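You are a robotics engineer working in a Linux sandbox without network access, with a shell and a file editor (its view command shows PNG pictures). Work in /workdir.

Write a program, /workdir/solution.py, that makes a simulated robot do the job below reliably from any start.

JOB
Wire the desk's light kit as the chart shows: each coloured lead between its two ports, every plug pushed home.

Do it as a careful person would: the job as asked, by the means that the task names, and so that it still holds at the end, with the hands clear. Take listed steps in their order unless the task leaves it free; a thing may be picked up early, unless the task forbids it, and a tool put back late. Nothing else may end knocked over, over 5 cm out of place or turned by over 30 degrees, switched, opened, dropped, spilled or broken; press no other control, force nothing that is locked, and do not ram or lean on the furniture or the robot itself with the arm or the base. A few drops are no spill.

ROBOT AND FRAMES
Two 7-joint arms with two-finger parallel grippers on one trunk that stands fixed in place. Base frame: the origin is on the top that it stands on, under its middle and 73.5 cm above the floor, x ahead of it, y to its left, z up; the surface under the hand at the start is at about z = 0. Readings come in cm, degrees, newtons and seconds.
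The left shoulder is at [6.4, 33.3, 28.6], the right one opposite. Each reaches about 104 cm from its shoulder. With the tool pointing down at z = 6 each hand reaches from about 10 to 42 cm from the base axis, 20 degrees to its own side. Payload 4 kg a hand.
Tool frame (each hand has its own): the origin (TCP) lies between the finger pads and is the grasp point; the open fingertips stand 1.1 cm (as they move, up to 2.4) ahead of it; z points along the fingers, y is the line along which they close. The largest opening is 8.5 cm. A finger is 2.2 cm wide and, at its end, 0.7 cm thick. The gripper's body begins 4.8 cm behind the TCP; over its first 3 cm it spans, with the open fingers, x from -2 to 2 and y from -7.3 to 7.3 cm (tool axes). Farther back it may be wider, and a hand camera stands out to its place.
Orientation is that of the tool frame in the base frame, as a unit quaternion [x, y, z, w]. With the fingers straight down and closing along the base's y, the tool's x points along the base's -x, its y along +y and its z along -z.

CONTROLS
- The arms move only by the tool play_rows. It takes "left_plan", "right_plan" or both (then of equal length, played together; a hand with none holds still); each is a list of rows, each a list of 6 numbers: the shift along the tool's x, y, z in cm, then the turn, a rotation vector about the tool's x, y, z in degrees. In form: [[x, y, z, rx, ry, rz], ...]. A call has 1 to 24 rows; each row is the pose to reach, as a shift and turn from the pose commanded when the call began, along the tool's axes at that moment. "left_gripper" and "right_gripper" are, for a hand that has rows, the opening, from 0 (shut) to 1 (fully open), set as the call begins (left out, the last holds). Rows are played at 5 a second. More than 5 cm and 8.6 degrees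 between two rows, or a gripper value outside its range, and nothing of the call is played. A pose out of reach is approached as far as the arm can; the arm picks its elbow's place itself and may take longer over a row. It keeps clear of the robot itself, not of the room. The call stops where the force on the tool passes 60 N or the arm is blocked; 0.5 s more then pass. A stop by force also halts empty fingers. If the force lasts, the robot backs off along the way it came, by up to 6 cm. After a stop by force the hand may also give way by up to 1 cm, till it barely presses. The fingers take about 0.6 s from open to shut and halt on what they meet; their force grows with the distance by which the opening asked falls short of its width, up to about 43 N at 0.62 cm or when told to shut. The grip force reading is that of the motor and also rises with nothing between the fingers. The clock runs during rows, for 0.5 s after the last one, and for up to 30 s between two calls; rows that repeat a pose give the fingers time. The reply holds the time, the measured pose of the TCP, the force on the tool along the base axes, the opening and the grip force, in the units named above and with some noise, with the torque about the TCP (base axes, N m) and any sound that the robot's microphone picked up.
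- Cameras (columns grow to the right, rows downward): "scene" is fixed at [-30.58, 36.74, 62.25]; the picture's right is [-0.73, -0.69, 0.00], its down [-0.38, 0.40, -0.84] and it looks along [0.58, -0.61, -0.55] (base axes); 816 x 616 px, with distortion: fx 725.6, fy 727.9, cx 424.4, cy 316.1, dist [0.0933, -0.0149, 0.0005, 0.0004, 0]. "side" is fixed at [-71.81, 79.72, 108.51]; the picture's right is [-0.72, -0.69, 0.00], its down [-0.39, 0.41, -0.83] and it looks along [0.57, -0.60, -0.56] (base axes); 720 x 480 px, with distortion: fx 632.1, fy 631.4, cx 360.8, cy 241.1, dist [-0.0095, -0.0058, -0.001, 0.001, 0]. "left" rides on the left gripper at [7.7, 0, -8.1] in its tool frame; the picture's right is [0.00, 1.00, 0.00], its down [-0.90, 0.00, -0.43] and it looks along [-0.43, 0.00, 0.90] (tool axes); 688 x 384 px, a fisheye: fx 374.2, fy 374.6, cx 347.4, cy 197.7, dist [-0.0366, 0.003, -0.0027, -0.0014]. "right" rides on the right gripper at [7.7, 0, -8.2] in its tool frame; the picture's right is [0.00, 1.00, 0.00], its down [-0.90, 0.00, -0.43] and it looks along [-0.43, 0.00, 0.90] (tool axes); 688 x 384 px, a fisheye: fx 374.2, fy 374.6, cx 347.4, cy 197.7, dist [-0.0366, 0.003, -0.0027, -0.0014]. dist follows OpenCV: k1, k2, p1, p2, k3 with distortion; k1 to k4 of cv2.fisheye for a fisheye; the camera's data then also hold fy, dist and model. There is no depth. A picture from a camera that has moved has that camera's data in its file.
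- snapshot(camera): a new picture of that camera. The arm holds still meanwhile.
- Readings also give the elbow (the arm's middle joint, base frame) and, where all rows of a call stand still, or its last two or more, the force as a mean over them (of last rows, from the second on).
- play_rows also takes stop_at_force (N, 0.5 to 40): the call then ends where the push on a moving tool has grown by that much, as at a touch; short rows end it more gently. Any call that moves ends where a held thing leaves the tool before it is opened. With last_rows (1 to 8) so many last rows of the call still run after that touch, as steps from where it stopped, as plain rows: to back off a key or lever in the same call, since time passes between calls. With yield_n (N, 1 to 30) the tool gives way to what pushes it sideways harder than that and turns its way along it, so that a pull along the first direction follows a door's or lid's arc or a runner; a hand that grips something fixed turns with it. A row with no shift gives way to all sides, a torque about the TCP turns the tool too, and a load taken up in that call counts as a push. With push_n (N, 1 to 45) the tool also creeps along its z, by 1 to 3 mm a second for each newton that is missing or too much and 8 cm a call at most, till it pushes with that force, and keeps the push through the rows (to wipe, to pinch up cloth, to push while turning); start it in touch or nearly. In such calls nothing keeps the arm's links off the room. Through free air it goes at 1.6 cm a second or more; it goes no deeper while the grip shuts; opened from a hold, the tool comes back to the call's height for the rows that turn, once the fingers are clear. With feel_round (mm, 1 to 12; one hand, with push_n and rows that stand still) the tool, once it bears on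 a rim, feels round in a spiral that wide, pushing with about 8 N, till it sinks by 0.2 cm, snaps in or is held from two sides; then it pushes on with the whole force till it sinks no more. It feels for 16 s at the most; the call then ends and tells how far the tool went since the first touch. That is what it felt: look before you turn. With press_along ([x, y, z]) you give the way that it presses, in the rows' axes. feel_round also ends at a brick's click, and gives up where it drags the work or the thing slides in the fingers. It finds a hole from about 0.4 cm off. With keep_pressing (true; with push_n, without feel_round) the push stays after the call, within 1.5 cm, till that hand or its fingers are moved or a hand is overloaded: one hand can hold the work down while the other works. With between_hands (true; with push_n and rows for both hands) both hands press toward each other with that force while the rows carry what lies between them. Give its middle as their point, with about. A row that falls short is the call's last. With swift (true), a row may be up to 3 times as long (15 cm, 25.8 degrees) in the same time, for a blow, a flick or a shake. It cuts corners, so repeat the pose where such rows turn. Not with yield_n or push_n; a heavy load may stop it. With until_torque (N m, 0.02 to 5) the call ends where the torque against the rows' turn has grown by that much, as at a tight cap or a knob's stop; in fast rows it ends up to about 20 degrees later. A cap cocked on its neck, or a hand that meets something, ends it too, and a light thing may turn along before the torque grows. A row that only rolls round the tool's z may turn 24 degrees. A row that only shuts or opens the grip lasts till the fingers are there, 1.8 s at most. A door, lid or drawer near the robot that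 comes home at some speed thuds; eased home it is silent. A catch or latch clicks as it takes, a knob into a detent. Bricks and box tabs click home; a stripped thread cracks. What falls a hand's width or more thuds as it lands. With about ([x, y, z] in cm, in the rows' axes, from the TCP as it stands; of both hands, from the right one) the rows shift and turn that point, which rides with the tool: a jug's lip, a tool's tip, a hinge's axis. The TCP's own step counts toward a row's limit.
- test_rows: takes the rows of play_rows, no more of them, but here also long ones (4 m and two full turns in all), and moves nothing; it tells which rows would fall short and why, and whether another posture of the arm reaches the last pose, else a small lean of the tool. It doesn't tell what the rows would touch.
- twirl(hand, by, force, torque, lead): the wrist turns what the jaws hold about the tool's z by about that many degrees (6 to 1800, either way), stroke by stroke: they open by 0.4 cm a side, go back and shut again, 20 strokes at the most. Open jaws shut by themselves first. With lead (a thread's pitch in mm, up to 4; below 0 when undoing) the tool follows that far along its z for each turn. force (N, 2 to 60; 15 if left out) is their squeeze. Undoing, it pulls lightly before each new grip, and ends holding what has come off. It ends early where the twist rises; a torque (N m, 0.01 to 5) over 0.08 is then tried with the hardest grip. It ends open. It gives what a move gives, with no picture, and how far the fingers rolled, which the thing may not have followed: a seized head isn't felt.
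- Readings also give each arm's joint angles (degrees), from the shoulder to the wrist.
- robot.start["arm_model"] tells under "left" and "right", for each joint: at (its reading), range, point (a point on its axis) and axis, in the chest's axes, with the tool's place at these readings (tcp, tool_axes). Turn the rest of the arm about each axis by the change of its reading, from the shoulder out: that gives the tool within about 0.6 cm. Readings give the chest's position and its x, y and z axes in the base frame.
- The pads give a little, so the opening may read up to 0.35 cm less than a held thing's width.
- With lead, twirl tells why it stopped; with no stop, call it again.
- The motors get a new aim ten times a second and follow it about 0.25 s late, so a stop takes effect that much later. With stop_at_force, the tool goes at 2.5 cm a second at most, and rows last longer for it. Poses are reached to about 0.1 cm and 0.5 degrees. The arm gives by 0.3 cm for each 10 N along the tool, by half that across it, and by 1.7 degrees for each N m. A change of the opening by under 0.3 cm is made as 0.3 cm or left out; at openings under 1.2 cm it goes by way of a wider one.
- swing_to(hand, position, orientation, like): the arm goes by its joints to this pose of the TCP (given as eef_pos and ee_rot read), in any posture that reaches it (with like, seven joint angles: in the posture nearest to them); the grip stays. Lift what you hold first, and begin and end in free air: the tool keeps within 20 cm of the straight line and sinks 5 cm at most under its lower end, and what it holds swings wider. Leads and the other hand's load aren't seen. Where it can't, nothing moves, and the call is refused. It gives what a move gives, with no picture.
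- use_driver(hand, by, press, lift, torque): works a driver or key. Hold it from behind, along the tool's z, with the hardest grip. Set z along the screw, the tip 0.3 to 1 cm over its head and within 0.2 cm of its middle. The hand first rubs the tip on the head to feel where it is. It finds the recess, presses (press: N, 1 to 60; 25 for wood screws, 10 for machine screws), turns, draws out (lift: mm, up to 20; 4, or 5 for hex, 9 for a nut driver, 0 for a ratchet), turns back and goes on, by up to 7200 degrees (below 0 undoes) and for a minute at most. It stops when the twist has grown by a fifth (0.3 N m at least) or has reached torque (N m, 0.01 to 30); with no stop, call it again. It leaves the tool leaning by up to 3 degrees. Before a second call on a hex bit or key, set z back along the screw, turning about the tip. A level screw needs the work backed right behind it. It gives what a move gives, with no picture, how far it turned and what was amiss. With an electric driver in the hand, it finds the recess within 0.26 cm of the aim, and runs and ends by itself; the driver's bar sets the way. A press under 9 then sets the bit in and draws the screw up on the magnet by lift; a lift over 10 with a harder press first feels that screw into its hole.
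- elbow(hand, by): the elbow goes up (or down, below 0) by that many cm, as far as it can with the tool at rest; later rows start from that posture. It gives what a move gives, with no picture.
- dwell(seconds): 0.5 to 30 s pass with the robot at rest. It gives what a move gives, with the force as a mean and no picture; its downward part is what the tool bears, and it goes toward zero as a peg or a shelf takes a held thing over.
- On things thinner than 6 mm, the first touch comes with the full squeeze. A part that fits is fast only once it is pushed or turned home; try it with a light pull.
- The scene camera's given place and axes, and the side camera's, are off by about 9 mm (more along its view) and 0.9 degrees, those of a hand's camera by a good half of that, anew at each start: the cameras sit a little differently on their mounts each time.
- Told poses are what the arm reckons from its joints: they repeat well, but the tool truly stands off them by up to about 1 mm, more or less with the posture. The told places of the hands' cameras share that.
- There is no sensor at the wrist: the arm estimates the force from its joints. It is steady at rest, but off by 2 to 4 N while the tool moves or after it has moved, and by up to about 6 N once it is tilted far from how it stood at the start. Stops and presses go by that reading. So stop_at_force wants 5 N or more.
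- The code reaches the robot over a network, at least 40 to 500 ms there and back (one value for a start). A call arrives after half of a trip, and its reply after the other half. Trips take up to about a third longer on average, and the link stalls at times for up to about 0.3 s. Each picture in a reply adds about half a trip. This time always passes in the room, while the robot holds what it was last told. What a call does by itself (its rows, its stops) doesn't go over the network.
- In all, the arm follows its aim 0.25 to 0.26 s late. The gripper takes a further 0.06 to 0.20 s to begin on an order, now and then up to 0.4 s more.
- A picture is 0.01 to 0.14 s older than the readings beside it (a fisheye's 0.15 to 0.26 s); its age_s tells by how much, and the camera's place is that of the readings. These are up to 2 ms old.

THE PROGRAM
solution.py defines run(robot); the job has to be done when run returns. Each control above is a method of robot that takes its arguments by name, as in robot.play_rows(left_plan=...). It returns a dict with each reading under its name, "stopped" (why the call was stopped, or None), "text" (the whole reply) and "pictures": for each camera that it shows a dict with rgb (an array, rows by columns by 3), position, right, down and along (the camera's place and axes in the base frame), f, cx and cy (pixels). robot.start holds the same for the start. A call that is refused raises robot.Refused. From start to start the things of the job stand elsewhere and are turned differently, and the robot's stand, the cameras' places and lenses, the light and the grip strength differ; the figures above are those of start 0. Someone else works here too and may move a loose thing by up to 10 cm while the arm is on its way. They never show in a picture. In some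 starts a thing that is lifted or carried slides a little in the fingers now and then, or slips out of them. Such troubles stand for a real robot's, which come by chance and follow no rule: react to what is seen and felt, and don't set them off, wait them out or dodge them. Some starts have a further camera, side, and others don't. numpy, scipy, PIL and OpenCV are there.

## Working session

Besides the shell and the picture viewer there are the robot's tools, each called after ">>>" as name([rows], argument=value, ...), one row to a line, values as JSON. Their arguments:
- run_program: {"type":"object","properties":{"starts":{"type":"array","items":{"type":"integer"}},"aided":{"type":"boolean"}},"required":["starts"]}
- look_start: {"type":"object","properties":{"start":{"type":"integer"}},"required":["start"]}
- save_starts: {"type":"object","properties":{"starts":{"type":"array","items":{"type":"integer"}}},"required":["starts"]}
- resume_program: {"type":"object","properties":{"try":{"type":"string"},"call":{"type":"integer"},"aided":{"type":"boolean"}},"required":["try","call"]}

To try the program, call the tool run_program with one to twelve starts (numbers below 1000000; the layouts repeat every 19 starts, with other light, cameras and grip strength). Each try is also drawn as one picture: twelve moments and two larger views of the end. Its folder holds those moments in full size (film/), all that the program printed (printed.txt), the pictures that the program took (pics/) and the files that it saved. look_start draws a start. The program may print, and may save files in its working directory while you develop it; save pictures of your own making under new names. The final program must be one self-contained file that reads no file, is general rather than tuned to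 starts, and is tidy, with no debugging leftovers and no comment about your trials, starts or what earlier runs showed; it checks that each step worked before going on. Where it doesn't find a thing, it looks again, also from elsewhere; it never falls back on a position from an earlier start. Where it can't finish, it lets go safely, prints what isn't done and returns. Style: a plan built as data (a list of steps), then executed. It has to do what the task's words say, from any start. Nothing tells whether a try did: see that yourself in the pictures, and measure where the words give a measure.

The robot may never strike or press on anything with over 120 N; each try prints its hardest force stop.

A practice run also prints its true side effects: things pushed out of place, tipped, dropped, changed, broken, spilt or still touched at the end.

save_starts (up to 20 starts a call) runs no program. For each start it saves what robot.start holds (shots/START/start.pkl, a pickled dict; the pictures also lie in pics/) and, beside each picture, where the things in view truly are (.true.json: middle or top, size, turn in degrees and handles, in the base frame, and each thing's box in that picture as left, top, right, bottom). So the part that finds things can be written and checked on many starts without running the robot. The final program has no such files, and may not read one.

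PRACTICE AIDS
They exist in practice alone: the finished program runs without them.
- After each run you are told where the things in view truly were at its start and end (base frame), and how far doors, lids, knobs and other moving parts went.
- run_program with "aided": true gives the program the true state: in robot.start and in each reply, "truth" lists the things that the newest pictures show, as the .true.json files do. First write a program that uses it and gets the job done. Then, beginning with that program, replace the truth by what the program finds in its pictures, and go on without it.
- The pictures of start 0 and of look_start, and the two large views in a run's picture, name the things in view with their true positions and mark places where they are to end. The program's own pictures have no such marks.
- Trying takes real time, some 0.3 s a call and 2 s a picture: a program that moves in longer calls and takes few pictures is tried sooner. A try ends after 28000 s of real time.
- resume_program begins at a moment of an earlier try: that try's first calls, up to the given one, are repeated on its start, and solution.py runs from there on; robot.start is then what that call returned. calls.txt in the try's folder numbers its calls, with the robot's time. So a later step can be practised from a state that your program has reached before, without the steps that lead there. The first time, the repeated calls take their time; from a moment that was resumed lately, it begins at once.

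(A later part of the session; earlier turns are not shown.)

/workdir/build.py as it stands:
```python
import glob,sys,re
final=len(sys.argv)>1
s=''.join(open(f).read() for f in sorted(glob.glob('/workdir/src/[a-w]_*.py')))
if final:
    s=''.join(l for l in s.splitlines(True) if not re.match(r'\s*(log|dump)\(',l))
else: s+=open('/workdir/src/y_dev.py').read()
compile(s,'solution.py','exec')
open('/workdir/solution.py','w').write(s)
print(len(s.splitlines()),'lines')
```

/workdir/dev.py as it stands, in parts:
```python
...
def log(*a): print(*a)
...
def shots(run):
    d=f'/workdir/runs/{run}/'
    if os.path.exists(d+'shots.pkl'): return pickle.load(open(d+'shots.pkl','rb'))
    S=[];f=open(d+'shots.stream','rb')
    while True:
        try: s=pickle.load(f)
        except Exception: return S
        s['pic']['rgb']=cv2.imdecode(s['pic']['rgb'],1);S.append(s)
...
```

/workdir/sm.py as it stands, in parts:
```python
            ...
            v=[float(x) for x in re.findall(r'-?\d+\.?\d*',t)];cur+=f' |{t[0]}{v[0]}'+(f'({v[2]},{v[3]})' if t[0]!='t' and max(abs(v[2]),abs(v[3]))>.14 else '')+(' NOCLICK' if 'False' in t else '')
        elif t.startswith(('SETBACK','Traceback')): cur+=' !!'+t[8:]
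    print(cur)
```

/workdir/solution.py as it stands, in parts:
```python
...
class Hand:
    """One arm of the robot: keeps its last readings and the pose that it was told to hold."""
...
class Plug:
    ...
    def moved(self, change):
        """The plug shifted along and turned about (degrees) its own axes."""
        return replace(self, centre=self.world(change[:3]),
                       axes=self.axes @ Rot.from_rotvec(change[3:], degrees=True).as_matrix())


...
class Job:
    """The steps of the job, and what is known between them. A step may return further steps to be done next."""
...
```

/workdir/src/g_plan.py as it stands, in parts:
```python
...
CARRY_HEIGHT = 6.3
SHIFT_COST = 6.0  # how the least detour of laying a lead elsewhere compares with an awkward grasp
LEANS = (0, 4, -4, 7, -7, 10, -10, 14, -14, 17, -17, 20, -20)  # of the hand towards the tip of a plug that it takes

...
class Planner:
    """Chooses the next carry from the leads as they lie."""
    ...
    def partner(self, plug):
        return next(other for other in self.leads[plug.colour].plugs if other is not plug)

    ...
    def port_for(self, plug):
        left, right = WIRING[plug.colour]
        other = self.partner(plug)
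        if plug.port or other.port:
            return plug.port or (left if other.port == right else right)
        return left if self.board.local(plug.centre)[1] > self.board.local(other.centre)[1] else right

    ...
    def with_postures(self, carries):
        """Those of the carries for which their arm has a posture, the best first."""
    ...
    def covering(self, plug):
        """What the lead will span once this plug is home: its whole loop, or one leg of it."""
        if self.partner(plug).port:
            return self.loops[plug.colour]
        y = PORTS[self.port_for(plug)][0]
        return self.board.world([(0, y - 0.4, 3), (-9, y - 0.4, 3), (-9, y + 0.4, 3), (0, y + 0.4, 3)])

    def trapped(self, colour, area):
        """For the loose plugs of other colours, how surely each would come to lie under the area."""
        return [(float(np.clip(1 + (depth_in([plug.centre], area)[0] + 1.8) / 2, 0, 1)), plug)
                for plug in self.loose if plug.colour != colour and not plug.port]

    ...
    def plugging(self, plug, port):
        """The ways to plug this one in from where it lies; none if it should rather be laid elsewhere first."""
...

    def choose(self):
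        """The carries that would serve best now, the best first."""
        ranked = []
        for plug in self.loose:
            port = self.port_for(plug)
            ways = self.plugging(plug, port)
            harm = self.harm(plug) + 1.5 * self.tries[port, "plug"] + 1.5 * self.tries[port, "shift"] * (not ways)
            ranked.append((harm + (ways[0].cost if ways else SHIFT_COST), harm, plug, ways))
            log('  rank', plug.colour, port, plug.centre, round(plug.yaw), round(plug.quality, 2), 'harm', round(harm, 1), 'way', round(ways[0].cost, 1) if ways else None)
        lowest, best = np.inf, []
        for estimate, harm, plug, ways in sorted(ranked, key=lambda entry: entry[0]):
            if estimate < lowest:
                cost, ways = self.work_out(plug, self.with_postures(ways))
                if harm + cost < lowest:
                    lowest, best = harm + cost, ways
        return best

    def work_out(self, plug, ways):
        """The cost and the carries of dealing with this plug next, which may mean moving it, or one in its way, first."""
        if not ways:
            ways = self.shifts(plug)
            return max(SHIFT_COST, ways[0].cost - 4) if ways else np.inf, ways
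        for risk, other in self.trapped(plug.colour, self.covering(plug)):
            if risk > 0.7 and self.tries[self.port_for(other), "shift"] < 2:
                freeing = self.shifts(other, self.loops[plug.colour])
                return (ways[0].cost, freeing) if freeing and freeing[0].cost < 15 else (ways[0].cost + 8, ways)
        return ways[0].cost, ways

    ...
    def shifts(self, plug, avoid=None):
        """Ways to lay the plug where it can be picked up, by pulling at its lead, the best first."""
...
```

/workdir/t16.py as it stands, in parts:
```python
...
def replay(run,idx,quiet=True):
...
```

```bash
cd /workdir && python - <<'EOF'
p='src/g_plan.py';s=open(p).read()
a=s.index('    def choose(self):');b=s.index('        for risk, other in self.trapped(plug.colour, self.covering(plug)):')
new='''    def choose(self):
        """The carries that would serve best now, the best first."""
        direct, ranked = {plug: self.plugging(plug, self.port_for(plug)) for plug in self.loose}, []
        for plug, ways in direct.items():
            port = self.port_for(plug)
            harm = self.harm(plug) + 1.5 * self.tries[port, "plug"] + 1.5 * self.tries[port, "shift"] * (not ways)
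            # A lead that can't be taken at either end has to be moved sooner or later, so that counts for less.
            detour = 6 if ways or direct.get(self.partner(plug)) else 3
            ranked.append((harm + (ways[0].cost if ways else detour), harm, detour, plug))
            log('  rank', plug.colour, port, plug.centre, round(plug.yaw), round(plug.quality, 2), 'harm', round(harm, 1), 'way', round(ways[0].cost, 1) if ways else None)
        lowest, best = np.inf, []
        for estimate, harm, detour, plug in sorted(ranked, key=lambda entry: entry[0]):
            if estimate < lowest:
                cost, ways = self.work_out(plug, self.with_postures(direct[plug]), detour)
                if harm + cost < lowest:
                    lowest, best = harm + cost, ways
        return best

    def work_out(self, plug, ways, detour):
        """The cost and the carries of dealing with this plug next, which may mean moving it, or one in its way, first."""
        if not ways:
            ways = self.shifts(plug)
            return detour + max(0, ways[0].cost - 9) if ways else np.inf, ways
'''
s=s[:a]+new+s[b:]
s=s.replace('SHIFT_COST = 6.0  # how the least detour of laying a lead elsewhere compares with an awkward grasp\n','')
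open(p,'w').write(s)
EOF
cat > t34.py <<'EOF'
from t16 import *
import dev
for d in sorted(glob.glob('runs/'+sys.argv[1]+'*')):
    run=d[5:];S=shots(run);idx=[k for k,s in enumerate(S) if s['tag']=='survey'][:2]
    J,V,S=replay(run,idx);l=dev.log;dev.log=lambda *a:0;t=time.time()
    w=Planner(J.hands,J.hand,J.leads,J.under,Counter(),[]).choose();dev.log=l
    c=w[0];print(run,c.plug.colour,c.port,c.hand.side,c.grasp[0],c.goal[0],round(c.cost,1),c.outcome and c.outcome[:2],round(time.time()-t,1))
EOF
python t34.py 016; python build.py
```

```text
016_start133 blue None left [ 25.05 -15.96   2.42] [ 15.57 -13.79   2.57] 6.0 (array([24.81, -5.62,  0.7 ]), 33) 3.0
016_start136 red DIMMER IN left [22.54 -3.3   2.47] [30.71 -6.6   5.47] 0.1 None 1.4
016_start145 blue STRIP right [ 25.19 -58.25   2.5 ] [ 30.25 -48.46   5.5 ] 1.2 None 1.0
016_start147 blue STRIP left [ 25.93 -40.62   2.67] [ 30.28 -33.14   5.67] 1.7 None 1.3
016_start160 black None left [ 26.01 -10.74   2.58] [21.1  -7.67  2.73] 4.5 (array([ 24.97, -17.74,   0.6 ]), -69) 3.7
016_start163 blue STRIP left [ 26.4  -37.76   2.62] [ 30.28 -37.84   5.6 ] 1.7 None 0.9
016_start170 blue STRIP right [ 26.08 -47.04   2.62] [ 29.79 -37.6    5.62] 2.2 None 1.1
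016_start186 black None left [20.23 -4.48  2.42] [15.82 -5.19  2.57] 4.2 (array([21.75,  6.89,  0.6 ]), 52) 3.1
016_start205 black None left [20.35 -2.62  2.42] [17.36 -3.62  2.57] 4.5 (array([20.7 ,  7.56,  0.6 ]), 69) 3.0
016_start224 black None left [20.29 -3.62  2.42] [15.71 -4.61  2.57] 4.0 (array([21.49,  6.74,  0.6 ]), 55) 3.0
016_start243 black None left [20.34 -2.55  2.42] [17.35 -3.55  2.57] 4.3 (array([20.64,  7.64,  0.6 ]), 69) 3.1
016_start262 black None left [20.25 -3.59  2.42] [12.63 -7.87  2.57] 4.2 (array([18.88,  3.33,  0.6 ]), 53) 3.1
1505 lines
```

>>> run_program(starts=[152,134,135,155,137,138,139,140,142,143,146,166])

```text
start 152: the program ran to its end; ended at 576 s after 280 calls; force stops 0; side effects: none; picture: runs/017_start152/film.png
truly, at the start (base frame, cm): black lead middle [15.4, -0.6, 0.3]; black plug middle [17.2, 11.8, 0.6], turned -13.0 degrees; black plug middle [19.2, -12.5, 0.6], turned -158.0 degrees; red lead middle [21.1, 1.2, 0.3]; red plug middle [23.9, 13.4, 0.7], turned -17.0 degrees; red plug middle [23.9, -11.0, 0.7], turned -163.0 degrees; yellow lead middle [18.2, -31.8, 0.3]; yellow plug middle [19.9, -19.5, 0.7], turned -12.0 degrees; yellow plug middle [22.0, -43.8, 0.7], turned -158.0 degrees; blue lead middle [26.5, -16.4, 0.3]; blue plug middle [29.9, -4.3, 0.7], turned -20.0 degrees; blue plug middle [28.6, -28.7, 0.7], turned -166.0 degrees; amber bulb middle [41.5, -56.3, 4.7], turned -90.0 degrees; white bulb middle [33.5, -56.3, 4.7], turned -90.0 degrees; amber bulb middle [25.5, -56.3, 4.7], turned -90.0 degrees; end cap middle [42.5, -62.8, 1.4], turned -90.0 degrees
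truly, at the end (base frame, cm): black lead middle [23.9, 6.6, 3.0]; black plug middle [31.0, 11.0, 3.7], turned -90.0 degrees; black plug middle [31.0, 2.2, 3.7], turned -90.0 degrees; red lead middle [23.9, -7.6, 2.9]; red plug middle [31.0, -3.8, 3.7], turned -90.0 degrees; red plug middle [31.0, -11.5, 3.7], turned -90.0 degrees; yellow lead middle [24.1, -21.5, 3.0]; yellow plug middle [31.0, -16.0, 3.7], turned -90.0 degrees; yellow plug middle [31.0, -27.0, 3.6], turned -90.0 degrees; blue lead middle [24.4, -26.2, 2.9]; blue plug middle [31.0, -20.5, 3.7], turned -91.0 degrees; blue plug middle [31.0, -33.1, 3.7], turned -90.0 degrees; amber bulb middle [25.5, -56.3, 4.7], turned -90.0 degrees; white bulb middle [33.5, -56.3, 4.7], turned -90.0 degrees; white bulb middle [17.5, -56.3, 4.7], turned -90.0 degrees; amber bulb middle [41.5, -56.3, 4.7], turned -90.0 degrees
All four leads are wired as the chart shows, with every plug home.

start 134: the program ran to its end; ended at 617 s after 283 calls; force stops 0; side effects: none; picture: runs/017_start134/film.png
truly, at the start (base frame, cm): black lead middle [13.1, -7.1, 0.3]; black plug middle [14.0, 5.4, 0.6], turned -9.0 degrees; black plug middle [17.6, -18.7, 0.6], turned -154.0 degrees; red lead middle [15.7, 3.5, 0.3]; red plug middle [19.4, 15.6, 0.7], turned -22.0 degrees; red plug middle [17.2, -8.6, 0.7], turned -168.0 degrees; yellow lead middle [27.4, -17.6, 0.3]; yellow plug middle [30.0, -5.3, 0.7], turned -16.0 degrees; yellow plug middle [30.3, -29.7, 0.7], turned -162.0 degrees; blue lead middle [25.9, -26.1, 0.4]; blue plug middle [28.1, -13.8, 0.7], turned -13.0 degrees; blue plug middle [29.0, -38.2, 0.7], turned -161.0 degrees; amber bulb middle [41.5, -51.3, 4.7],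 turned -90.0 degrees; white bulb middle [33.5, -51.3, 4.7], turned -90.0 degrees; end cap middle [42.5, -57.8, 1.4], turned -90.0 degrees; amber bulb middle [25.5, -51.3, 4.7], turned -90.0 degrees
truly, at the end (base frame, cm): black lead middle [25.3, 9.0, 3.3]; black plug middle [31.0, 16.0, 3.7], turned -90.0 degrees; black plug middle [31.0, 7.2, 3.7], turned -90.0 degrees; red lead middle [24.6, -0.9, 2.8]; red plug middle [31.0, 1.2, 3.7], turned -91.0 degrees; red plug middle [31.0, -6.5, 3.7], turned -90.0 degrees; yellow lead middle [24.1, -16.5, 2.8]; yellow plug middle [31.0, -11.0, 3.7], turned -90.0 degrees; yellow plug middle [31.0, -22.0, 3.7], turned -90.0 degrees; blue lead middle [24.3, -21.7, 3.1]; blue plug middle [31.0, -15.5, 3.7], turned -90.0 degrees; blue plug middle [31.0, -28.1, 3.7], turned -90.0 degrees; amber bulb middle [25.5, -51.3, 4.7], turned -90.0 degrees; white bulb middle [33.5, -51.3, 4.7], turned -90.0 degrees; white bulb middle [17.5, -51.3, 4.7], turned -90.0 degrees; amber bulb middle [41.5, -51.3, 4.7], turned -90.0 degrees
All four leads are wired as the chart shows, with every plug home.

start 135: the program ran to its end; ended at 615 s after 259 calls; force stops 0; side effects: none; picture: runs/017_start135/film.png
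truly, at the start (base frame, cm): black lead middle [27.3, 5.8, 0.3]; black plug middle [29.4, 18.1, 0.6], turned -14.0 degrees; black plug middle [30.6, -6.2, 0.6], turned -160.0 degrees; red lead middle [11.0, -6.7, 0.4]; red plug middle [11.2, 5.8, 0.7], turned -5.0 degrees; red plug middle [16.3, -18.0, 0.7], turned -150.0 degrees; yellow lead middle [13.4, -20.1, 0.3]; yellow plug middle [18.4, -8.7, 0.7], turned -28.0 degrees; yellow plug middle [13.7, -32.6, 0.7], turned -174.0 degrees; blue lead middle [22.2, -24.7, 0.3]; blue plug middle [24.1, -12.3, 0.7], turned -13.0 degrees; blue plug middle [25.8, -36.6, 0.7], turned -159.0 degrees; amber bulb middle [41.5, -51.3, 4.7], turned -90.0 degrees; white bulb middle [33.5, -51.3, 4.7], turned -90.0 degrees; amber bulb middle [25.5, -51.3, 4.7], turned -90.0 degrees; bulb holder middle [29.5, -51.3, 1.3], turned -90.0 degrees
truly, at the end (base frame, cm): black lead middle [23.9, 11.6, 3.0]; black plug middle [31.0, 16.0, 3.7], turned -90.0 degrees; black plug middle [31.0, 7.2, 3.7], turned -90.0 degrees; red lead middle [23.9, -2.6, 2.9]; red plug middle [31.0, 1.2, 3.7], turned -90.0 degrees; red plug middle [31.0, -6.5, 3.7], turned -90.0 degrees; yellow lead middle [24.2, -16.2, 2.9]; yellow plug middle [31.0, -11.0, 3.7], turned -90.0 degrees; yellow plug middle [31.0, -22.0, 3.7], turned -90.0 degrees; blue lead middle [24.4, -21.8, 2.6]; blue plug middle [31.0, -15.5, 3.6], turned -89.0 degrees; blue plug middle [31.0, -28.1, 3.7], turned -90.0 degrees; amber bulb middle [25.5, -51.3, 4.7], turned -90.0 degrees; white bulb middle [33.5, -51.3, 4.7], turned -90.0 degrees; white bulb middle [17.5, -51.3, 4.7], turned -90.0 degrees; amber bulb middle [41.5, -51.3, 4.7], turned -90.0 degrees
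All four leads are wired as the chart shows, with every plug home.

start 155: the program ran to its end; ended at 534 s after 259 calls; force stops 0; side effects: none; picture: runs/017_start155/film.png
truly, at the start (base frame, cm): black lead middle [13.3, -5.2, 0.3]; black plug middle [14.6, 7.2, 0.6], turned -10.0 degrees; black plug middle [17.5, -16.9, 0.6], turned -156.0 degrees; red lead middle [18.7, 8.3, 0.3]; red plug middle [20.1, 20.7, 0.7], turned -11.0 degrees; red plug middle [22.6, -3.5, 0.7], turned -157.0 degrees; yellow lead middle [11.8, -18.1, 0.4]; yellow plug middle [15.9, -6.3, 0.7], turned -24.0 degrees; yellow plug middle [13.3, -30.5, 0.7], turned -169.0 degrees; blue lead middle [26.1, -25.0, 0.3]; blue plug middle [30.1, -13.2, 0.7], turned -23.0 degrees; blue plug middle [27.6, -37.4, 0.7], turned -169.0 degrees; amber bulb middle [41.5, -51.3, 4.7], turned -90.0 degrees; white bulb middle [33.5, -51.3, 4.7], turned -90.0 degrees; amber bulb middle [25.5, -51.3, 4.7], turned -90.0 degrees; end cap middle [42.5, -57.8, 1.4], turned -90.0 degrees
truly, at the end (base frame, cm): black lead middle [23.9, 11.6, 2.7]; black plug middle [31.0, 16.0, 3.5], turned -90.0 degrees; black plug middle [31.0, 7.2, 3.7], turned -90.0 degrees; red lead middle [23.9, -2.6, 3.0]; red plug middle [31.0, 1.2, 3.7], turned -90.0 degrees; red plug middle [31.0, -6.5, 3.7], turned -90.0 degrees; yellow lead middle [24.1, -16.2, 3.1]; yellow plug middle [31.0, -11.0, 3.7], turned -90.0 degrees; yellow plug middle [31.0, -22.0, 3.8], turned -90.0 degrees; blue lead middle [24.4, -21.9, 2.8]; blue plug middle [31.0, -15.5, 3.7], turned -90.0 degrees; blue plug middle [31.0, -28.1, 3.7], turned -90.0 degrees; amber bulb middle [25.5, -51.3, 4.7], turned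 -90.0 degrees; white bulb middle [33.5, -51.3, 4.7], turned -90.0 degrees; white bulb middle [17.5, -51.3, 4.7], turned -90.0 degrees; amber bulb middle [41.5, -51.3, 4.7], turned -90.0 degrees
All four leads are wired as the chart shows, with every plug home.

start 137: the program ran to its end; ended at 555 s after 263 calls; force stops 0; side effects: none; picture: runs/017_start137/film.png
truly, at the start (base frame, cm): black lead middle [15.2, -5.8, 0.3]; black plug middle [23.5, 3.5, 0.6], turned -46.0 degrees; black plug middle [11.7, -17.8, 0.6], turned 168.0 degrees; red lead middle [9.0, -6.1, 0.3]; red plug middle [16.2, 4.1, 0.7], turned -40.0 degrees; red plug middle [6.9, -18.4, 0.7], turned 175.0 degrees; yellow lead middle [16.4, -16.0, 0.3]; yellow plug middle [19.4, -3.9, 0.7], turned -19.0 degrees; yellow plug middle [18.8, -28.3, 0.7], turned -164.0 degrees; blue lead middle [20.8, -25.4, 0.3]; blue plug middle [26.4, -14.7, 0.7], turned -33.0 degrees; blue plug middle [19.6, -38.1, 0.7], turned -179.0 degrees; amber bulb middle [41.5, -51.3, 4.7], turned -90.0 degrees; white bulb middle [33.5, -51.3, 4.7], turned -90.0 degrees; amber bulb middle [25.5, -51.3, 4.7], turned -90.0 degrees; end cap middle [42.5, -57.8, 1.4], turned -90.0 degrees
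truly, at the end (base frame, cm): black lead middle [23.9, 11.8, 2.9]; black plug middle [31.0, 16.0, 3.7], turned -90.0 degrees; black plug middle [31.0, 7.2, 3.7], turned -90.0 degrees; red lead middle [23.9, -2.6, 3.0]; red plug middle [31.0, 1.2, 3.7], turned -90.0 degrees; red plug middle [31.0, -6.5, 3.7], turned -90.0 degrees; yellow lead middle [24.1, -16.5, 3.1]; yellow plug middle [31.0, -11.0, 3.7], turned -90.0 degrees; yellow plug middle [31.0, -22.0, 3.7], turned -90.0 degrees; blue lead middle [24.5, -21.1, 2.9]; blue plug middle [31.0, -15.5, 3.7], turned -90.0 degrees; blue plug middle [31.0, -28.1, 3.7], turned -90.0 degrees; amber bulb middle [25.5, -51.3, 4.7], turned -90.0 degrees; white bulb middle [33.5, -51.3, 4.7], turned -90.0 degrees; white bulb middle [17.5, -51.3, 4.7], turned -90.0 degrees; amber bulb middle [41.5, -51.3, 4.7], turned -90.0 degrees
All four leads are wired as the chart shows, with every plug home.

start 138: the program ran to its end; ended at 599 s after 289 calls; force stops 0; side effects: none; picture: runs/017_start138/film.png
truly, at the start (base frame, cm): black lead middle [27.0, 7.1, 0.3]; black plug middle [30.1, 19.1, 0.6], turned -19.0 degrees; black plug middle [29.4, -5.2, 0.6], turned -164.0 degrees; red lead middle [12.8, -0.8, 0.3]; red plug middle [20.2, 9.3, 0.7], turned -41.0 degrees; red plug middle [10.4, -13.0, 0.7], turned 174.0 degrees; yellow lead middle [21.3, -19.4, 0.5]; yellow plug middle [19.2, -7.2, 0.7], turned 4.0 degrees; yellow plug middle [29.1, -29.1, 0.7], turned -135.0 degrees; blue lead middle [19.6, -22.7, 0.3]; blue plug middle [26.9, -12.6, 0.7], turned -38.0 degrees; blue plug middle [17.2, -35.0, 0.7], turned 175.0 degrees; amber bulb middle [41.5, -51.3, 4.7], turned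 -90.0 degrees; white bulb middle [33.5, -51.3, 4.7], turned -90.0 degrees; end cap middle [42.5, -57.8, 1.4], turned -90.0 degrees; amber bulb middle [25.5, -51.3, 4.7], turned -90.0 degrees
truly, at the end (base frame, cm): black lead middle [23.9, 11.6, 3.0]; black plug middle [31.0, 16.0, 3.7], turned -90.0 degrees; black plug middle [31.0, 7.2, 3.7], turned -90.0 degrees; red lead middle [23.9, -2.7, 2.9]; red plug middle [31.0, 1.2, 3.6], turned -90.0 degrees; red plug middle [31.0, -6.5, 3.7], turned -90.0 degrees; yellow lead middle [24.1, -16.5, 3.0]; yellow plug middle [31.0, -11.0, 3.7], turned -90.0 degrees; yellow plug middle [31.0, -22.0, 3.7], turned -90.0 degrees; blue lead middle [24.4, -21.8, 2.8]; blue plug middle [31.0, -15.5, 3.7], turned -90.0 degrees; blue plug middle [31.0, -28.1, 3.7], turned -90.0 degrees; amber bulb middle [25.5, -51.3, 4.7], turned -90.0 degrees; white bulb middle [33.5, -51.3, 4.7], turned -90.0 degrees; white bulb middle [17.5, -51.3, 4.7], turned -90.0 degrees; amber bulb middle [41.5, -51.3, 4.7], turned -90.0 degrees
pinch: the fingers came down on something
All four leads are wired as the chart shows, with every plug home.

start 139: the program ran to its end; ended at 568 s after 281 calls; force stops 0; side effects: none; picture: runs/017_start139/film.png
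truly, at the start (base frame, cm): black lead middle [27.8, 6.2, 0.3]; black plug middle [30.5, 18.4, 0.6], turned -17.0 degrees; black plug middle [30.6, -6.0, 0.6], turned -163.0 degrees; red lead middle [18.4, 9.3, 0.3]; red plug middle [21.3, 21.4, 0.7], turned -18.0 degrees; red plug middle [20.9, -3.0, 0.7], turned -164.0 degrees; yellow lead middle [15.3, -25.3, 0.3]; yellow plug middle [14.4, -12.9, 0.7], turned 0.0 degrees; yellow plug middle [21.4, -36.2, 0.7], turned -146.0 degrees; blue lead middle [25.9, -25.3, 0.3]; blue plug middle [29.5, -13.3, 0.7], turned -22.0 degrees; blue plug middle [27.7, -37.6, 0.7], turned -167.0 degrees; amber bulb middle [41.5, -51.3, 4.7], turned -90.0 degrees; white bulb middle [33.5, -51.3, 4.7], turned -90.0 degrees; end cap middle [42.5, -57.8, 1.4], turned -90.0 degrees; amber bulb middle [25.5, -51.3, 4.7], turned -90.0 degrees
truly, at the end (base frame, cm): black lead middle [23.9, 11.6, 2.8]; black plug middle [31.0, 16.0, 3.6], turned -90.0 degrees; black plug middle [31.0, 7.2, 3.7], turned -90.0 degrees; red lead middle [23.9, -2.6, 2.6]; red plug middle [31.0, 1.2, 3.6], turned -90.0 degrees; red plug middle [31.0, -6.5, 3.6], turned -90.0 degrees; yellow lead middle [24.1, -16.5, 3.0]; yellow plug middle [31.0, -11.0, 3.7], turned -90.0 degrees; yellow plug middle [31.0, -22.0, 3.7], turned -90.0 degrees; blue lead middle [24.4, -21.8, 2.9]; blue plug middle [31.0, -15.5, 3.7], turned -90.0 degrees; blue plug middle [31.0, -28.1, 3.7], turned -90.0 degrees; amber bulb middle [25.5, -51.3, 4.7], turned -90.0 degrees; white bulb middle [33.5, -51.3, 4.7], turned -90.0 degrees; white bulb middle [17.5, -51.3, 4.7], turned -90.0 degrees; amber bulb middle [41.5, -51.3, 4.7], turned -90.0 degrees
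All four leads are wired as the chart shows, with every plug home.

start 140: the program ran to its end; ended at 658 s after 313 calls; force stops 0; side effects: none; picture: runs/017_start140/film.png
truly, at the start (base frame, cm): black lead middle [26.3, 7.2, 0.3]; black plug middle [29.4, 19.3, 0.6], turned -19.0 degrees; black plug middle [28.8, -5.1, 0.6], turned -164.0 degrees; red lead middle [12.0, 0.0, 0.3]; red plug middle [19.6, 10.0, 0.7], turned -42.0 degrees; red plug middle [9.4, -12.2, 0.7], turned 172.0 degrees; yellow lead middle [14.3, -17.2, 0.3]; yellow plug middle [17.9, -5.2, 0.7], turned -21.0 degrees; yellow plug middle [16.3, -29.5, 0.7], turned -167.0 degrees; blue lead middle [25.2, -25.1, 0.3]; blue plug middle [25.5, -12.6, 0.7], turned -6.0 degrees; blue plug middle [30.2, -36.5, 0.7], turned -152.0 degrees; white bulb middle [33.5, -51.3, 4.7], turned -90.0 degrees; amber bulb middle [41.5, -51.3, 4.7], turned -90.0 degrees; amber bulb middle [25.5, -51.3, 4.7], turned -90.0 degrees; white bulb middle [17.5, -51.3, 4.7], turned -90.0 degrees
truly, at the end (base frame, cm): black lead middle [23.8, 11.4, 3.3]; black plug middle [31.0, 16.0, 3.6], turned -90.0 degrees; black plug middle [31.0, 7.2, 3.8], turned -90.0 degrees; red lead middle [23.9, -2.6, 3.0]; red plug middle [31.0, 1.2, 3.7], turned -90.0 degrees; red plug middle [31.0, -6.5, 3.7], turned -90.0 degrees; yellow lead middle [24.1, -16.5, 3.1]; yellow plug middle [31.0, -11.0, 3.7], turned -90.0 degrees; yellow plug middle [31.0, -22.0, 3.7], turned -90.0 degrees; blue lead middle [24.4, -21.8, 2.9]; blue plug middle [31.0, -15.5, 3.7], turned -89.0 degrees; blue plug middle [31.0, -28.1, 3.7], turned -90.0 degrees; amber bulb middle [25.5, -51.3, 4.7], turned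 -90.0 degrees; white bulb middle [33.5, -51.3, 4.7], turned -90.0 degrees; white bulb middle [17.5, -51.3, 4.7], turned -90.0 degrees; amber bulb middle [41.5, -51.3, 4.7], turned -90.0 degrees
All four leads are wired as the chart shows, with every plug home.

start 142: the program ran to its end; ended at 642 s after 279 calls; force stops 0; side effects: none; picture: runs/017_start142/film.png
truly, at the start (base frame, cm): black lead middle [26.5, 5.6, 0.3]; black plug middle [28.5, 17.9, 0.6], turned -14.0 degrees; black plug middle [30.0, -6.4, 0.6], turned -159.0 degrees; red lead middle [12.4, -1.4, 0.3]; red plug middle [13.6, 11.0, 0.7], turned -10.0 degrees; red plug middle [16.5, -13.2, 0.7], turned -157.0 degrees; yellow lead middle [12.5, -16.1, 0.4]; yellow plug middle [14.8, -3.9, 0.7], turned -16.0 degrees; yellow plug middle [15.9, -28.1, 0.7], turned -160.0 degrees; blue lead middle [26.0, -25.0, 0.3]; blue plug middle [29.4, -13.0, 0.7], turned -20.0 degrees; blue plug middle [28.1, -37.3, 0.7], turned -166.0 degrees; amber bulb middle [41.5, -51.3, 4.7], turned -90.0 degrees; white bulb middle [33.5, -51.3, 4.7], turned -90.0 degrees; amber bulb middle [25.5, -51.3, 4.7], turned -90.0 degrees; bulb holder middle [29.5, -51.3, 1.3], turned -90.0 degrees
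truly, at the end (base frame, cm): black lead middle [23.9, 11.6, 3.1]; black plug middle [31.0, 16.0, 3.7], turned -90.0 degrees; black plug middle [31.0, 7.2, 3.7], turned -90.0 degrees; red lead middle [23.9, -2.6, 3.0]; red plug middle [31.0, 1.2, 3.7], turned -90.0 degrees; red plug middle [31.0, -6.5, 3.7], turned -90.0 degrees; yellow lead middle [24.1, -16.5, 3.1]; yellow plug middle [31.0, -11.0, 3.7], turned -90.0 degrees; yellow plug middle [31.0, -22.0, 3.7], turned -90.0 degrees; blue lead middle [24.4, -21.8, 2.9]; blue plug middle [31.0, -15.5, 3.7], turned -90.0 degrees; blue plug middle [31.0, -28.1, 3.7], turned -90.0 degrees; amber bulb middle [25.5, -51.3, 4.7], turned -90.0 degrees; white bulb middle [33.5, -51.3, 4.7], turned -90.0 degrees; white bulb middle [17.5, -51.3, 4.7], turned -90.0 degrees; amber bulb middle [41.5, -51.3, 4.7], turned -90.0 degrees
All four leads are wired as the chart shows, with every plug home.

start 143: the program ran to its end; ended at 511 s after 264 calls; force stops 0; side effects: none; picture: runs/017_start143/film.png
truly, at the start (base frame, cm): black lead middle [12.2, 0.8, 0.3]; black plug middle [13.8, 13.2, 0.6], turned -10.0 degrees; black plug middle [15.9, -11.1, 0.7], turned -158.0 degrees; red lead middle [18.4, 6.2, 0.3]; red plug middle [18.1, 18.7, 0.7], turned -3.0 degrees; red plug middle [24.0, -4.9, 0.7], turned -149.0 degrees; yellow lead middle [14.2, -15.3, 0.3]; yellow plug middle [17.9, -3.4, 0.7], turned -22.0 degrees; yellow plug middle [15.9, -27.7, 0.7], turned -168.0 degrees; blue lead middle [22.8, -26.0, 0.3]; blue plug middle [26.1, -13.9, 0.7], turned -20.0 degrees; blue plug middle [24.9, -38.3, 0.7], turned -166.0 degrees; amber bulb middle [41.5, -51.3, 4.7], turned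 -90.0 degrees; white bulb middle [33.5, -51.3, 4.7], turned -90.0 degrees; amber bulb middle [25.5, -51.3, 4.7], turned -90.0 degrees; bulb holder middle [29.5, -51.3, 1.3], turned -90.0 degrees
truly, at the end (base frame, cm): black lead middle [23.9, 11.6, 3.0]; black plug middle [31.0, 16.0, 3.7], turned -90.0 degrees; black plug middle [31.0, 7.2, 3.7], turned -90.0 degrees; red lead middle [23.9, -2.6, 3.0]; red plug middle [31.0, 1.2, 3.7], turned -90.0 degrees; red plug middle [31.0, -6.5, 3.7], turned -90.0 degrees; yellow lead middle [24.1, -16.5, 3.0]; yellow plug middle [31.0, -11.0, 3.7], turned -90.0 degrees; yellow plug middle [31.0, -22.0, 3.7], turned -90.0 degrees; blue lead middle [24.4, -21.8, 2.8]; blue plug middle [31.0, -15.5, 3.7], turned -90.0 degrees; blue plug middle [31.0, -28.1, 3.7], turned -90.0 degrees; amber bulb middle [25.5, -51.3, 4.7], turned -90.0 degrees; white bulb middle [33.5, -51.3, 4.7], turned -90.0 degrees; white bulb middle [17.5, -51.3, 4.7], turned -90.0 degrees; amber bulb middle [41.5, -51.3, 4.7], turned -90.0 degrees
All four leads are wired as the chart shows, with every plug home.

start 146: the program ran to its end; ended at 513 s after 254 calls; force stops 0; side effects: none; picture: runs/017_start146/film.png
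truly, at the start (base frame, cm): black lead middle [15.0, -2.2, 1.0]; black plug middle [17.3, 10.0, 0.6], turned -15.0 degrees; black plug middle [18.0, -14.3, 0.6], turned -161.0 degrees; red lead middle [18.3, 5.2, 0.3]; red plug middle [20.4, 17.7, 0.7], turned -15.0 degrees; red plug middle [21.2, -6.7, 0.7], turned -161.0 degrees; yellow lead middle [14.8, -17.8, 0.3]; yellow plug middle [14.9, -5.3, 0.7], turned -5.0 degrees; yellow plug middle [20.1, -29.2, 0.7], turned -151.0 degrees; blue lead middle [25.4, -22.5, 0.3]; blue plug middle [30.1, -10.9, 0.7], turned -27.0 degrees; blue plug middle [26.2, -35.0, 0.7], turned -172.0 degrees; amber bulb middle [41.5, -51.3, 4.7], turned -90.0 degrees; white bulb middle [33.5, -51.3, 4.7], turned -90.0 degrees; amber bulb middle [25.5, -51.3, 4.7], turned -90.0 degrees; bulb holder middle [29.5, -51.3, 1.3], turned -90.0 degrees
truly, at the end (base frame, cm): black lead middle [23.9, 11.7, 3.7]; black plug middle [31.0, 16.0, 3.7], turned -90.0 degrees; black plug middle [31.0, 7.2, 3.7], turned -90.0 degrees; red lead middle [24.0, -3.4, 3.0]; red plug middle [31.0, 1.2, 3.7], turned -90.0 degrees; red plug middle [31.0, -6.5, 3.7], turned -90.0 degrees; yellow lead middle [24.1, -16.5, 3.0]; yellow plug middle [31.0, -11.0, 3.7], turned -90.0 degrees; yellow plug middle [31.0, -22.0, 3.7], turned -90.0 degrees; blue lead middle [24.4, -21.9, 2.8]; blue plug middle [31.0, -15.5, 3.7], turned -90.0 degrees; blue plug middle [31.0, -28.1, 3.7], turned -90.0 degrees; amber bulb middle [25.5, -51.3, 4.7], turned -90.0 degrees; white bulb middle [33.5, -51.3, 4.7], turned -90.0 degrees; white bulb middle [17.5, -51.3, 4.7], turned -90.0 degrees; amber bulb middle [41.5, -51.3, 4.7], turned -90.0 degrees
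All four leads are wired as the chart shows, with every plug home.

start 166: the program ran to its end; ended at 543 s after 256 calls; force stops 0; side effects: none; picture: runs/017_start166/film.png
truly, at the start (base frame, cm): black lead middle [26.9, 1.7, 0.3]; black plug middle [29.7, 13.8, 0.6], turned -17.0 degrees; black plug middle [29.6, -10.5, 0.6], turned -163.0 degrees; red lead middle [10.8, -6.0, 0.3]; red plug middle [16.2, 5.3, 0.7], turned -30.0 degrees; red plug middle [10.8, -18.5, 0.7], turned -176.0 degrees; yellow lead middle [13.5, -20.5, 0.3]; yellow plug middle [15.4, -8.2, 0.7], turned -13.0 degrees; yellow plug middle [17.1, -32.5, 0.7], turned -159.0 degrees; blue lead middle [25.0, -29.0, 0.3]; blue plug middle [29.5, -17.3, 0.7], turned -26.0 degrees; blue plug middle [25.9, -41.4, 0.7], turned -171.0 degrees; amber bulb middle [41.5, -56.3, 4.7], turned -90.0 degrees; white bulb middle [33.5, -56.3, 4.7], turned -90.0 degrees; amber bulb middle [25.5, -56.3, 4.7], turned -90.0 degrees; end cap middle [42.5, -62.8, 1.4], turned -90.0 degrees
truly, at the end (base frame, cm): black lead middle [23.9, 6.6, 3.0]; black plug middle [31.0, 11.0, 3.7], turned -90.0 degrees; black plug middle [31.0, 2.2, 3.7], turned -90.0 degrees; red lead middle [23.9, -7.6, 2.9]; red plug middle [31.0, -3.8, 3.7], turned -90.0 degrees; red plug middle [31.0, -11.5, 3.7], turned -90.0 degrees; yellow lead middle [24.1, -21.5, 3.1]; yellow plug middle [31.0, -16.0, 3.7], turned -90.0 degrees; yellow plug middle [31.0, -27.0, 3.7], turned -90.0 degrees; blue lead middle [24.4, -26.9, 2.9]; blue plug middle [31.0, -20.5, 3.7], turned -90.0 degrees; blue plug middle [31.0, -33.1, 3.7], turned -90.0 degrees; amber bulb middle [25.5, -56.3, 4.7], turned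 -90.0 degrees; white bulb middle [33.5, -56.3, 4.7], turned -90.0 degrees; white bulb middle [17.5, -56.3, 4.7], turned -90.0 degrees; amber bulb middle [41.5, -56.3, 4.7], turned -90.0 degrees
All four leads are wired as the chart shows, with every plug home.
```

```bash
cd /workdir && cp -r src old/src_017 && python sm.py 017 | grep -v '^    0\.' | cut -c1-160 | awk '/^==/||/!!|NOCLICK|REFUSED|held|\|f|aim|SHIFT/' 
```

```text
== 017_start134
 blu SHIFT cord 24,-25>19,-25 l 28,-14,77 F~ o1.7 |c 1.110
 yel SHIFT cord 26,-17>22,-14 l 30,-30,-72 F o1.7 |c 1.110
 red DIMMER IN l 14,-11,-103 R~ o2.8 |held x-0.21 z-0.11 p0.0 q0.96 |t0.63 |p0.15
 blu STRIP l 25,-31,-61 R o2.8 |t0.82 |f-0.01(0.21,0.1)
== 017_start135
 bla SHIFT cord 26,6>18,2 l 29,18,75 F o1.7 |c 0.100
 bla POWER USB l 22,-0,-72 R o3.1 |held x-0.01 z0.1 p0.0 q0.7 |t0.36 |p-0.11
 yel SPOT l 15,-26,-109 F~ o2.8 |held x0.06 z0.02 p0.0 q0.84 |t0.5 |p-0.1
== 017_start137
 bla SHIFT>13,7 l 14,-0,-99 F~ o2.5 |aim 0.12,-0.16,-3.5 q0.97 |tilt -8.9 q0.93
== 017_start138
 bla SHIFT cord 25,8>21,5 l 30,19,69 R o1.7 |c 1.110
 red SHIFT cord 18,7>19,-6 l 20,9,51 R o1.7 |c 0.200
 bla POWER USB l 24,-2,-73 R~ o3.1 !!pinch the fingers came down on something
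 bla POWER USB l 24,-2,-73 R o3.1 |held x-0.05 z-0.04 p0.0 q0.76 |t0.41 |p-0.07
== 017_start139
 blu SHIFT cord 25,-29>21,-25 l 28,-38,-77 R o1.7 |c 1.110
 bla SHIFT cord 26,3>22,4 l 31,-6,-72 R~ o1.7 |c -0.09
 red POWER 12 V r 21,21,71 R o2.8 |t0.94 |f-0.2
== 017_start140
 bla SHIFT cord 25,9>21,4 l 29,19,71 R o1.7 |c 0.050
 bla PAD l 24,14,74 R o3.1 |tilt -9.8 q0.92 |held x-0.16 z-0.22 p0.0 q0.97 |t0.97 |f-0.2
 red SHIFT cord 15,6>20,1 l 20,10,49 R o1.7 |c 1.110
 bla SHIFT>27,-3 l 25,-3,-75 F~ o2.5 |tilt -15.2 q0.95
 bla SHIFT>28,1 l 27,-3,-62 F~ o2.5 |tilt -13.5 q0.94
== 017_start142
 bla SHIFT cord 25,5>19,3 l 28,18,76 R o1.7 |c 1.110
 blu SHIFT cord 25,-23>20,-23 l 29,-13,70 R o1.7 |c 1.110
== 017_start143
 red SHIFT cord 19,7>22,8 l 18,10,97 R o1.7 |c 1.110
== 017_start146
== 017_start152
 blu SHIFT cord 25,-17>15,-13 l 30,-4,70 R~ o1.7 |c 0.050
 blu SHIFT>13,-18 l 21,-23,-52 R~ o2.2 |tilt -8.7 q0.97
== 017_start155
 blu SHIFT cord 25,-28>22,-26 l 28,-38,-79 R o1.7 |c 1.110
 yel SPOT l 15,-26,-108 F~ o2.8 |held x0.07 z0.02 p0.0 q0.65 |t0.44 |p-0.24
 bla PAD r 12,20,115 R~ o3.1 |tilt -13.1 q0.92 |t0.45 |p0.25 NOCLICK |p0.2 NOCLICK |p-0.37
== 017_start166
 bla SHIFT cord 25,2>18,1 l 30,14,72 R o1.7 |c -0.04
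 bla POWER USB l 23,-5,-71 R o3.1 |held x-0.22 z-0.08 p0.0 q0.93 |t0.52 |p-0.02
```

```bash
cd /workdir && grep -n -A32 "CARRY black PAD" runs/017_start155/log.txt | cut -c1-190 | head -50; grep -n -B12 -A6 "SETBACK" runs/017_start138/log.txt | cut -c1-220
```

```text
635:CARRY black PAD right [12.22 19.51  0.6 ] 115 grasp [12.61 18.67  2.66] [-0.12  0.27 -0.96] REV goal [29.96 15.95  5.76] None 1.9 3.1 0 [ 46.  39. -42. 106.  30.  31.  12.]
636- step use left 470
637-      swing left [25.98 54.99 36.  ] [0.03 0.03 0.  ] [-54.  -2.  -6.  99.  -0.  83.  48.] [-40.  -2.   8.  99.   0.  83.  48.] None 478.3
638- step approach right 72
639-      play right 3 3.0999999999999996 [ 26.   -55.01  36.  ] [ 26.03 -55.    36.  ] F [2.5, 1.0, 0.1] w 3.16 None  479.7
640-      swing right [13.7  16.27 30.  ] [0.01 0.02 0.  ] [ 37.  27. -57.  88.  17.  61.  20.] [ 37.  27. -56.  88.  16.  61.  21.] None 484.6
641-      play right 6 None [13.7  16.27 11.27] [13.67 16.22 11.22] F [0.8, -0.3, 1.3] w 3.16 None  486.5
642- step take_aim right 486
643-    SHOT 46 take_aim []
644-    aim [ 0.21 -0.11  0.  ] -0.1 0.97
645-    tilt -13.1 [-0.03  0.02  0.35] 0.92
646- step pinch right 486
647-      play right 3 None [12.93 18.33  8.97] [12.94 18.26  8.95] F [1.7, -1.7, 0.9] w 3.16 None  488.1
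648-      play right 17 None [12.66 18.93  3.01] [12.64 18.89  2.96] F [-0.2, -1.7, 0.0] w 3.16 None  492.1
649-      play right 3 0 [12.66 18.93  3.01] [12.64 18.89  2.97] F [-0.1, -1.6, 0.0] w 1.68 None  493.6
650- step bring right 494
651-      play right 24 None [17.68 17.83  8.58] [17.69 17.84  8.62] F [0.6, -0.2, -0.5] w 1.72 None  499.0
652-      play right 20 None [26.36 15.94  8.36] [26.36 15.91  8.37] F [-0.6, -0.5, -1.3] w 1.72 None  503.6
653- step push_home right 504
654-    SHOT 47 line_up []
655-    held [-0.02  0.   -0.09] [0. 0. 0.] 0.96 believed [27.31 15.9   6.35]
656-      play right 8 None [28.36 15.94  5.81] [28.39 15.99  5.77] F [0.6, 0.5, -1.3] w 1.72 None  506.0
657-      play right 13 None [31.16 15.95  5.81] [29.51 15.94  5.68] F [0.5, 0.8, -1.9] w 1.72 None stopped in row 11 (right hand): the force on the tool changed by as much as was asked; the
658-    touch 0.45 [-0.45 -0.01 -0.13]
659-      play right 13 None [31.26 15.94  5.68] [29.71 15.95  5.68] F [-23.5, -2.4, 0.0] w 1.68 None  512.1
660-    pushed 0.25 [-0.25  0.   -0.13] False
661-      play right 5 None [31.86 15.94  5.68] [29.76 15.95  5.73] F [-30.8, -4.4, 2.2] w 1.68 None  513.7
662-    pushed 0.2 [-0.2   0.   -0.08] False
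663-      play right 6 None [32.46 15.94  5.68] [30.33 15.95  5.8 ] F [-26.9, -6.7, 5.1] w 1.72 snap  515.5
664-    pushed -0.37 [ 0.37  0.   -0.01] True
665-      play right 1 None [30.33 15.94  5.68] [30.22 15.92  5.69] F [-0.8, 2.2, -4.5] w 1.68 None  516.3
666- step let_go right 516
667-      play right 3 3.0999999999999996 [30.33 15.94  5.68] [30.23 15.92  5.7 ] F [1.5, 1.1, -0.6] w 3.08 None  518.1
589-CARRY black POWER USB left [24.5  -1.74  0.6 ] -73 grasp [24.29 -1.07  2.56] [-0.04  0.12 -0.99] REV goal [30.31  7.24  5.66] None 2.7 3.1 0 [ 41.  35. -33. 104.  23.  55. -12.]
590- step use left 420
591- step approach left 420
592-      play left 3 3.0999999999999996 [ 24.53 -24.01  27.21] [ 24.55 -24.05  27.18] F [0.2, -2.5, 2.0] w 3.16 None  424.3
593-      swing left [24.61 -2.12 11.5 ] [-0.01 -0.01  0.  ] [ 41.  35. -33. 104.  23.  55. -12.] [ 41.  35. -33. 104.  23.  55. -12.] None 428.2
594- step take_aim left 428
595-    SHOT 41 take_aim []
596-    aim [-0.03  0.07  0.  ] 0.2 0.96
597-    tilt 3.8 [ 0.02 -0.05  0.04] 0.92
598- step pinch left 428
599-      play left 2 None [24.47 -1.7   8.52] [24.47 -1.67  8.51] F [-0.6, -1.9, 1.1] w 3.16 None  430.3
600-      play left 16 None [24.25 -1.    2.56] [24.29 -1.14  3.77] F [0.3, -1.9, 1.5] w 3.16 None stopped in row 15 (left hand): the force on the tool changed by as much as was asked; the commanded pose now lies on the 
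601:SETBACK pinch the fingers came down on something
602- step put_back left 434
603- step let_go left 434
604-      play left 4 None [24.46 -1.71  8.73] [24.48 -1.72  8.76] F [1.3, -1.1, 0.4] w 3.16 None  435.5
605-      play left 1 None [24.46 -1.71 12.  ] [24.44 -1.68 12.01] F [-0.9, -1.7, 1.6] w 3.16 None  436.4
606-      play left 3 None [24.46 -1.71 16.  ] [24.47 -1.76 16.01] F [0.2, -2.1, 0.3] w 3.16 None  438.0
607- step survey left 438
```

```bash
cd /workdir && cat > faults.py <<'EOF'

import inspect
_rng = np.random.default_rng(int.from_bytes(os.urandom(4), 'little'))
_play, _pinch, _n = Hand.play, Job.pinch, [0]
def play(self, poses, grip=None, **options):
    names = [f.function for f in inspect.stack()[1:5]]
    if self.width > 1 and len(poses) > 3 and _n[0] < 4 and not self.clicked_now() and ('bring' in names or 'push_home' in names) and 'push_n' not in options and _rng.random() < 0.09:
        k = int(_rng.integers(1, len(poses)))
        if not _play(self, poses[:k], grip, **options): return False
        _n[0] += 1
        log('FAULT drop at', self.pose[0], names)
        _play(self, [self.aim] * 4, 3.6); _play(self, [self.aim] * 3, 0)
        poses = poses[k:]
    return _play(self, poses, grip, **options)
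Hand.clicked_now = lambda self: False
Hand.play = play
def pinch(self):
    _pinch(self)
    if self.carry.port and _rng.random() < 0.3:
        ch = np.array([_rng.uniform(-0.5, 0.5), 0, _rng.uniform(-0.2, 0.2), 0, _rng.uniform(-9, 9), 0])
        log('FAULT slide', ch)
        self.held = self.held.moved(ch)
Job.pinch = pinch
EOF
cp solution.py old/solution_017.py && cat faults.py >> solution.py && python -c "compile(open('solution.py').read(),'s','exec')" && sed -i "s/        elif t.startswith(('SETBACK','Traceback'))/        elif t.startswith('FAULT'): cur+=' **'+t[6:t.index(']')+1]\n        elif t.startswith(('SETBACK','Traceback'))/" sm.py
```

```text
(no output)
```

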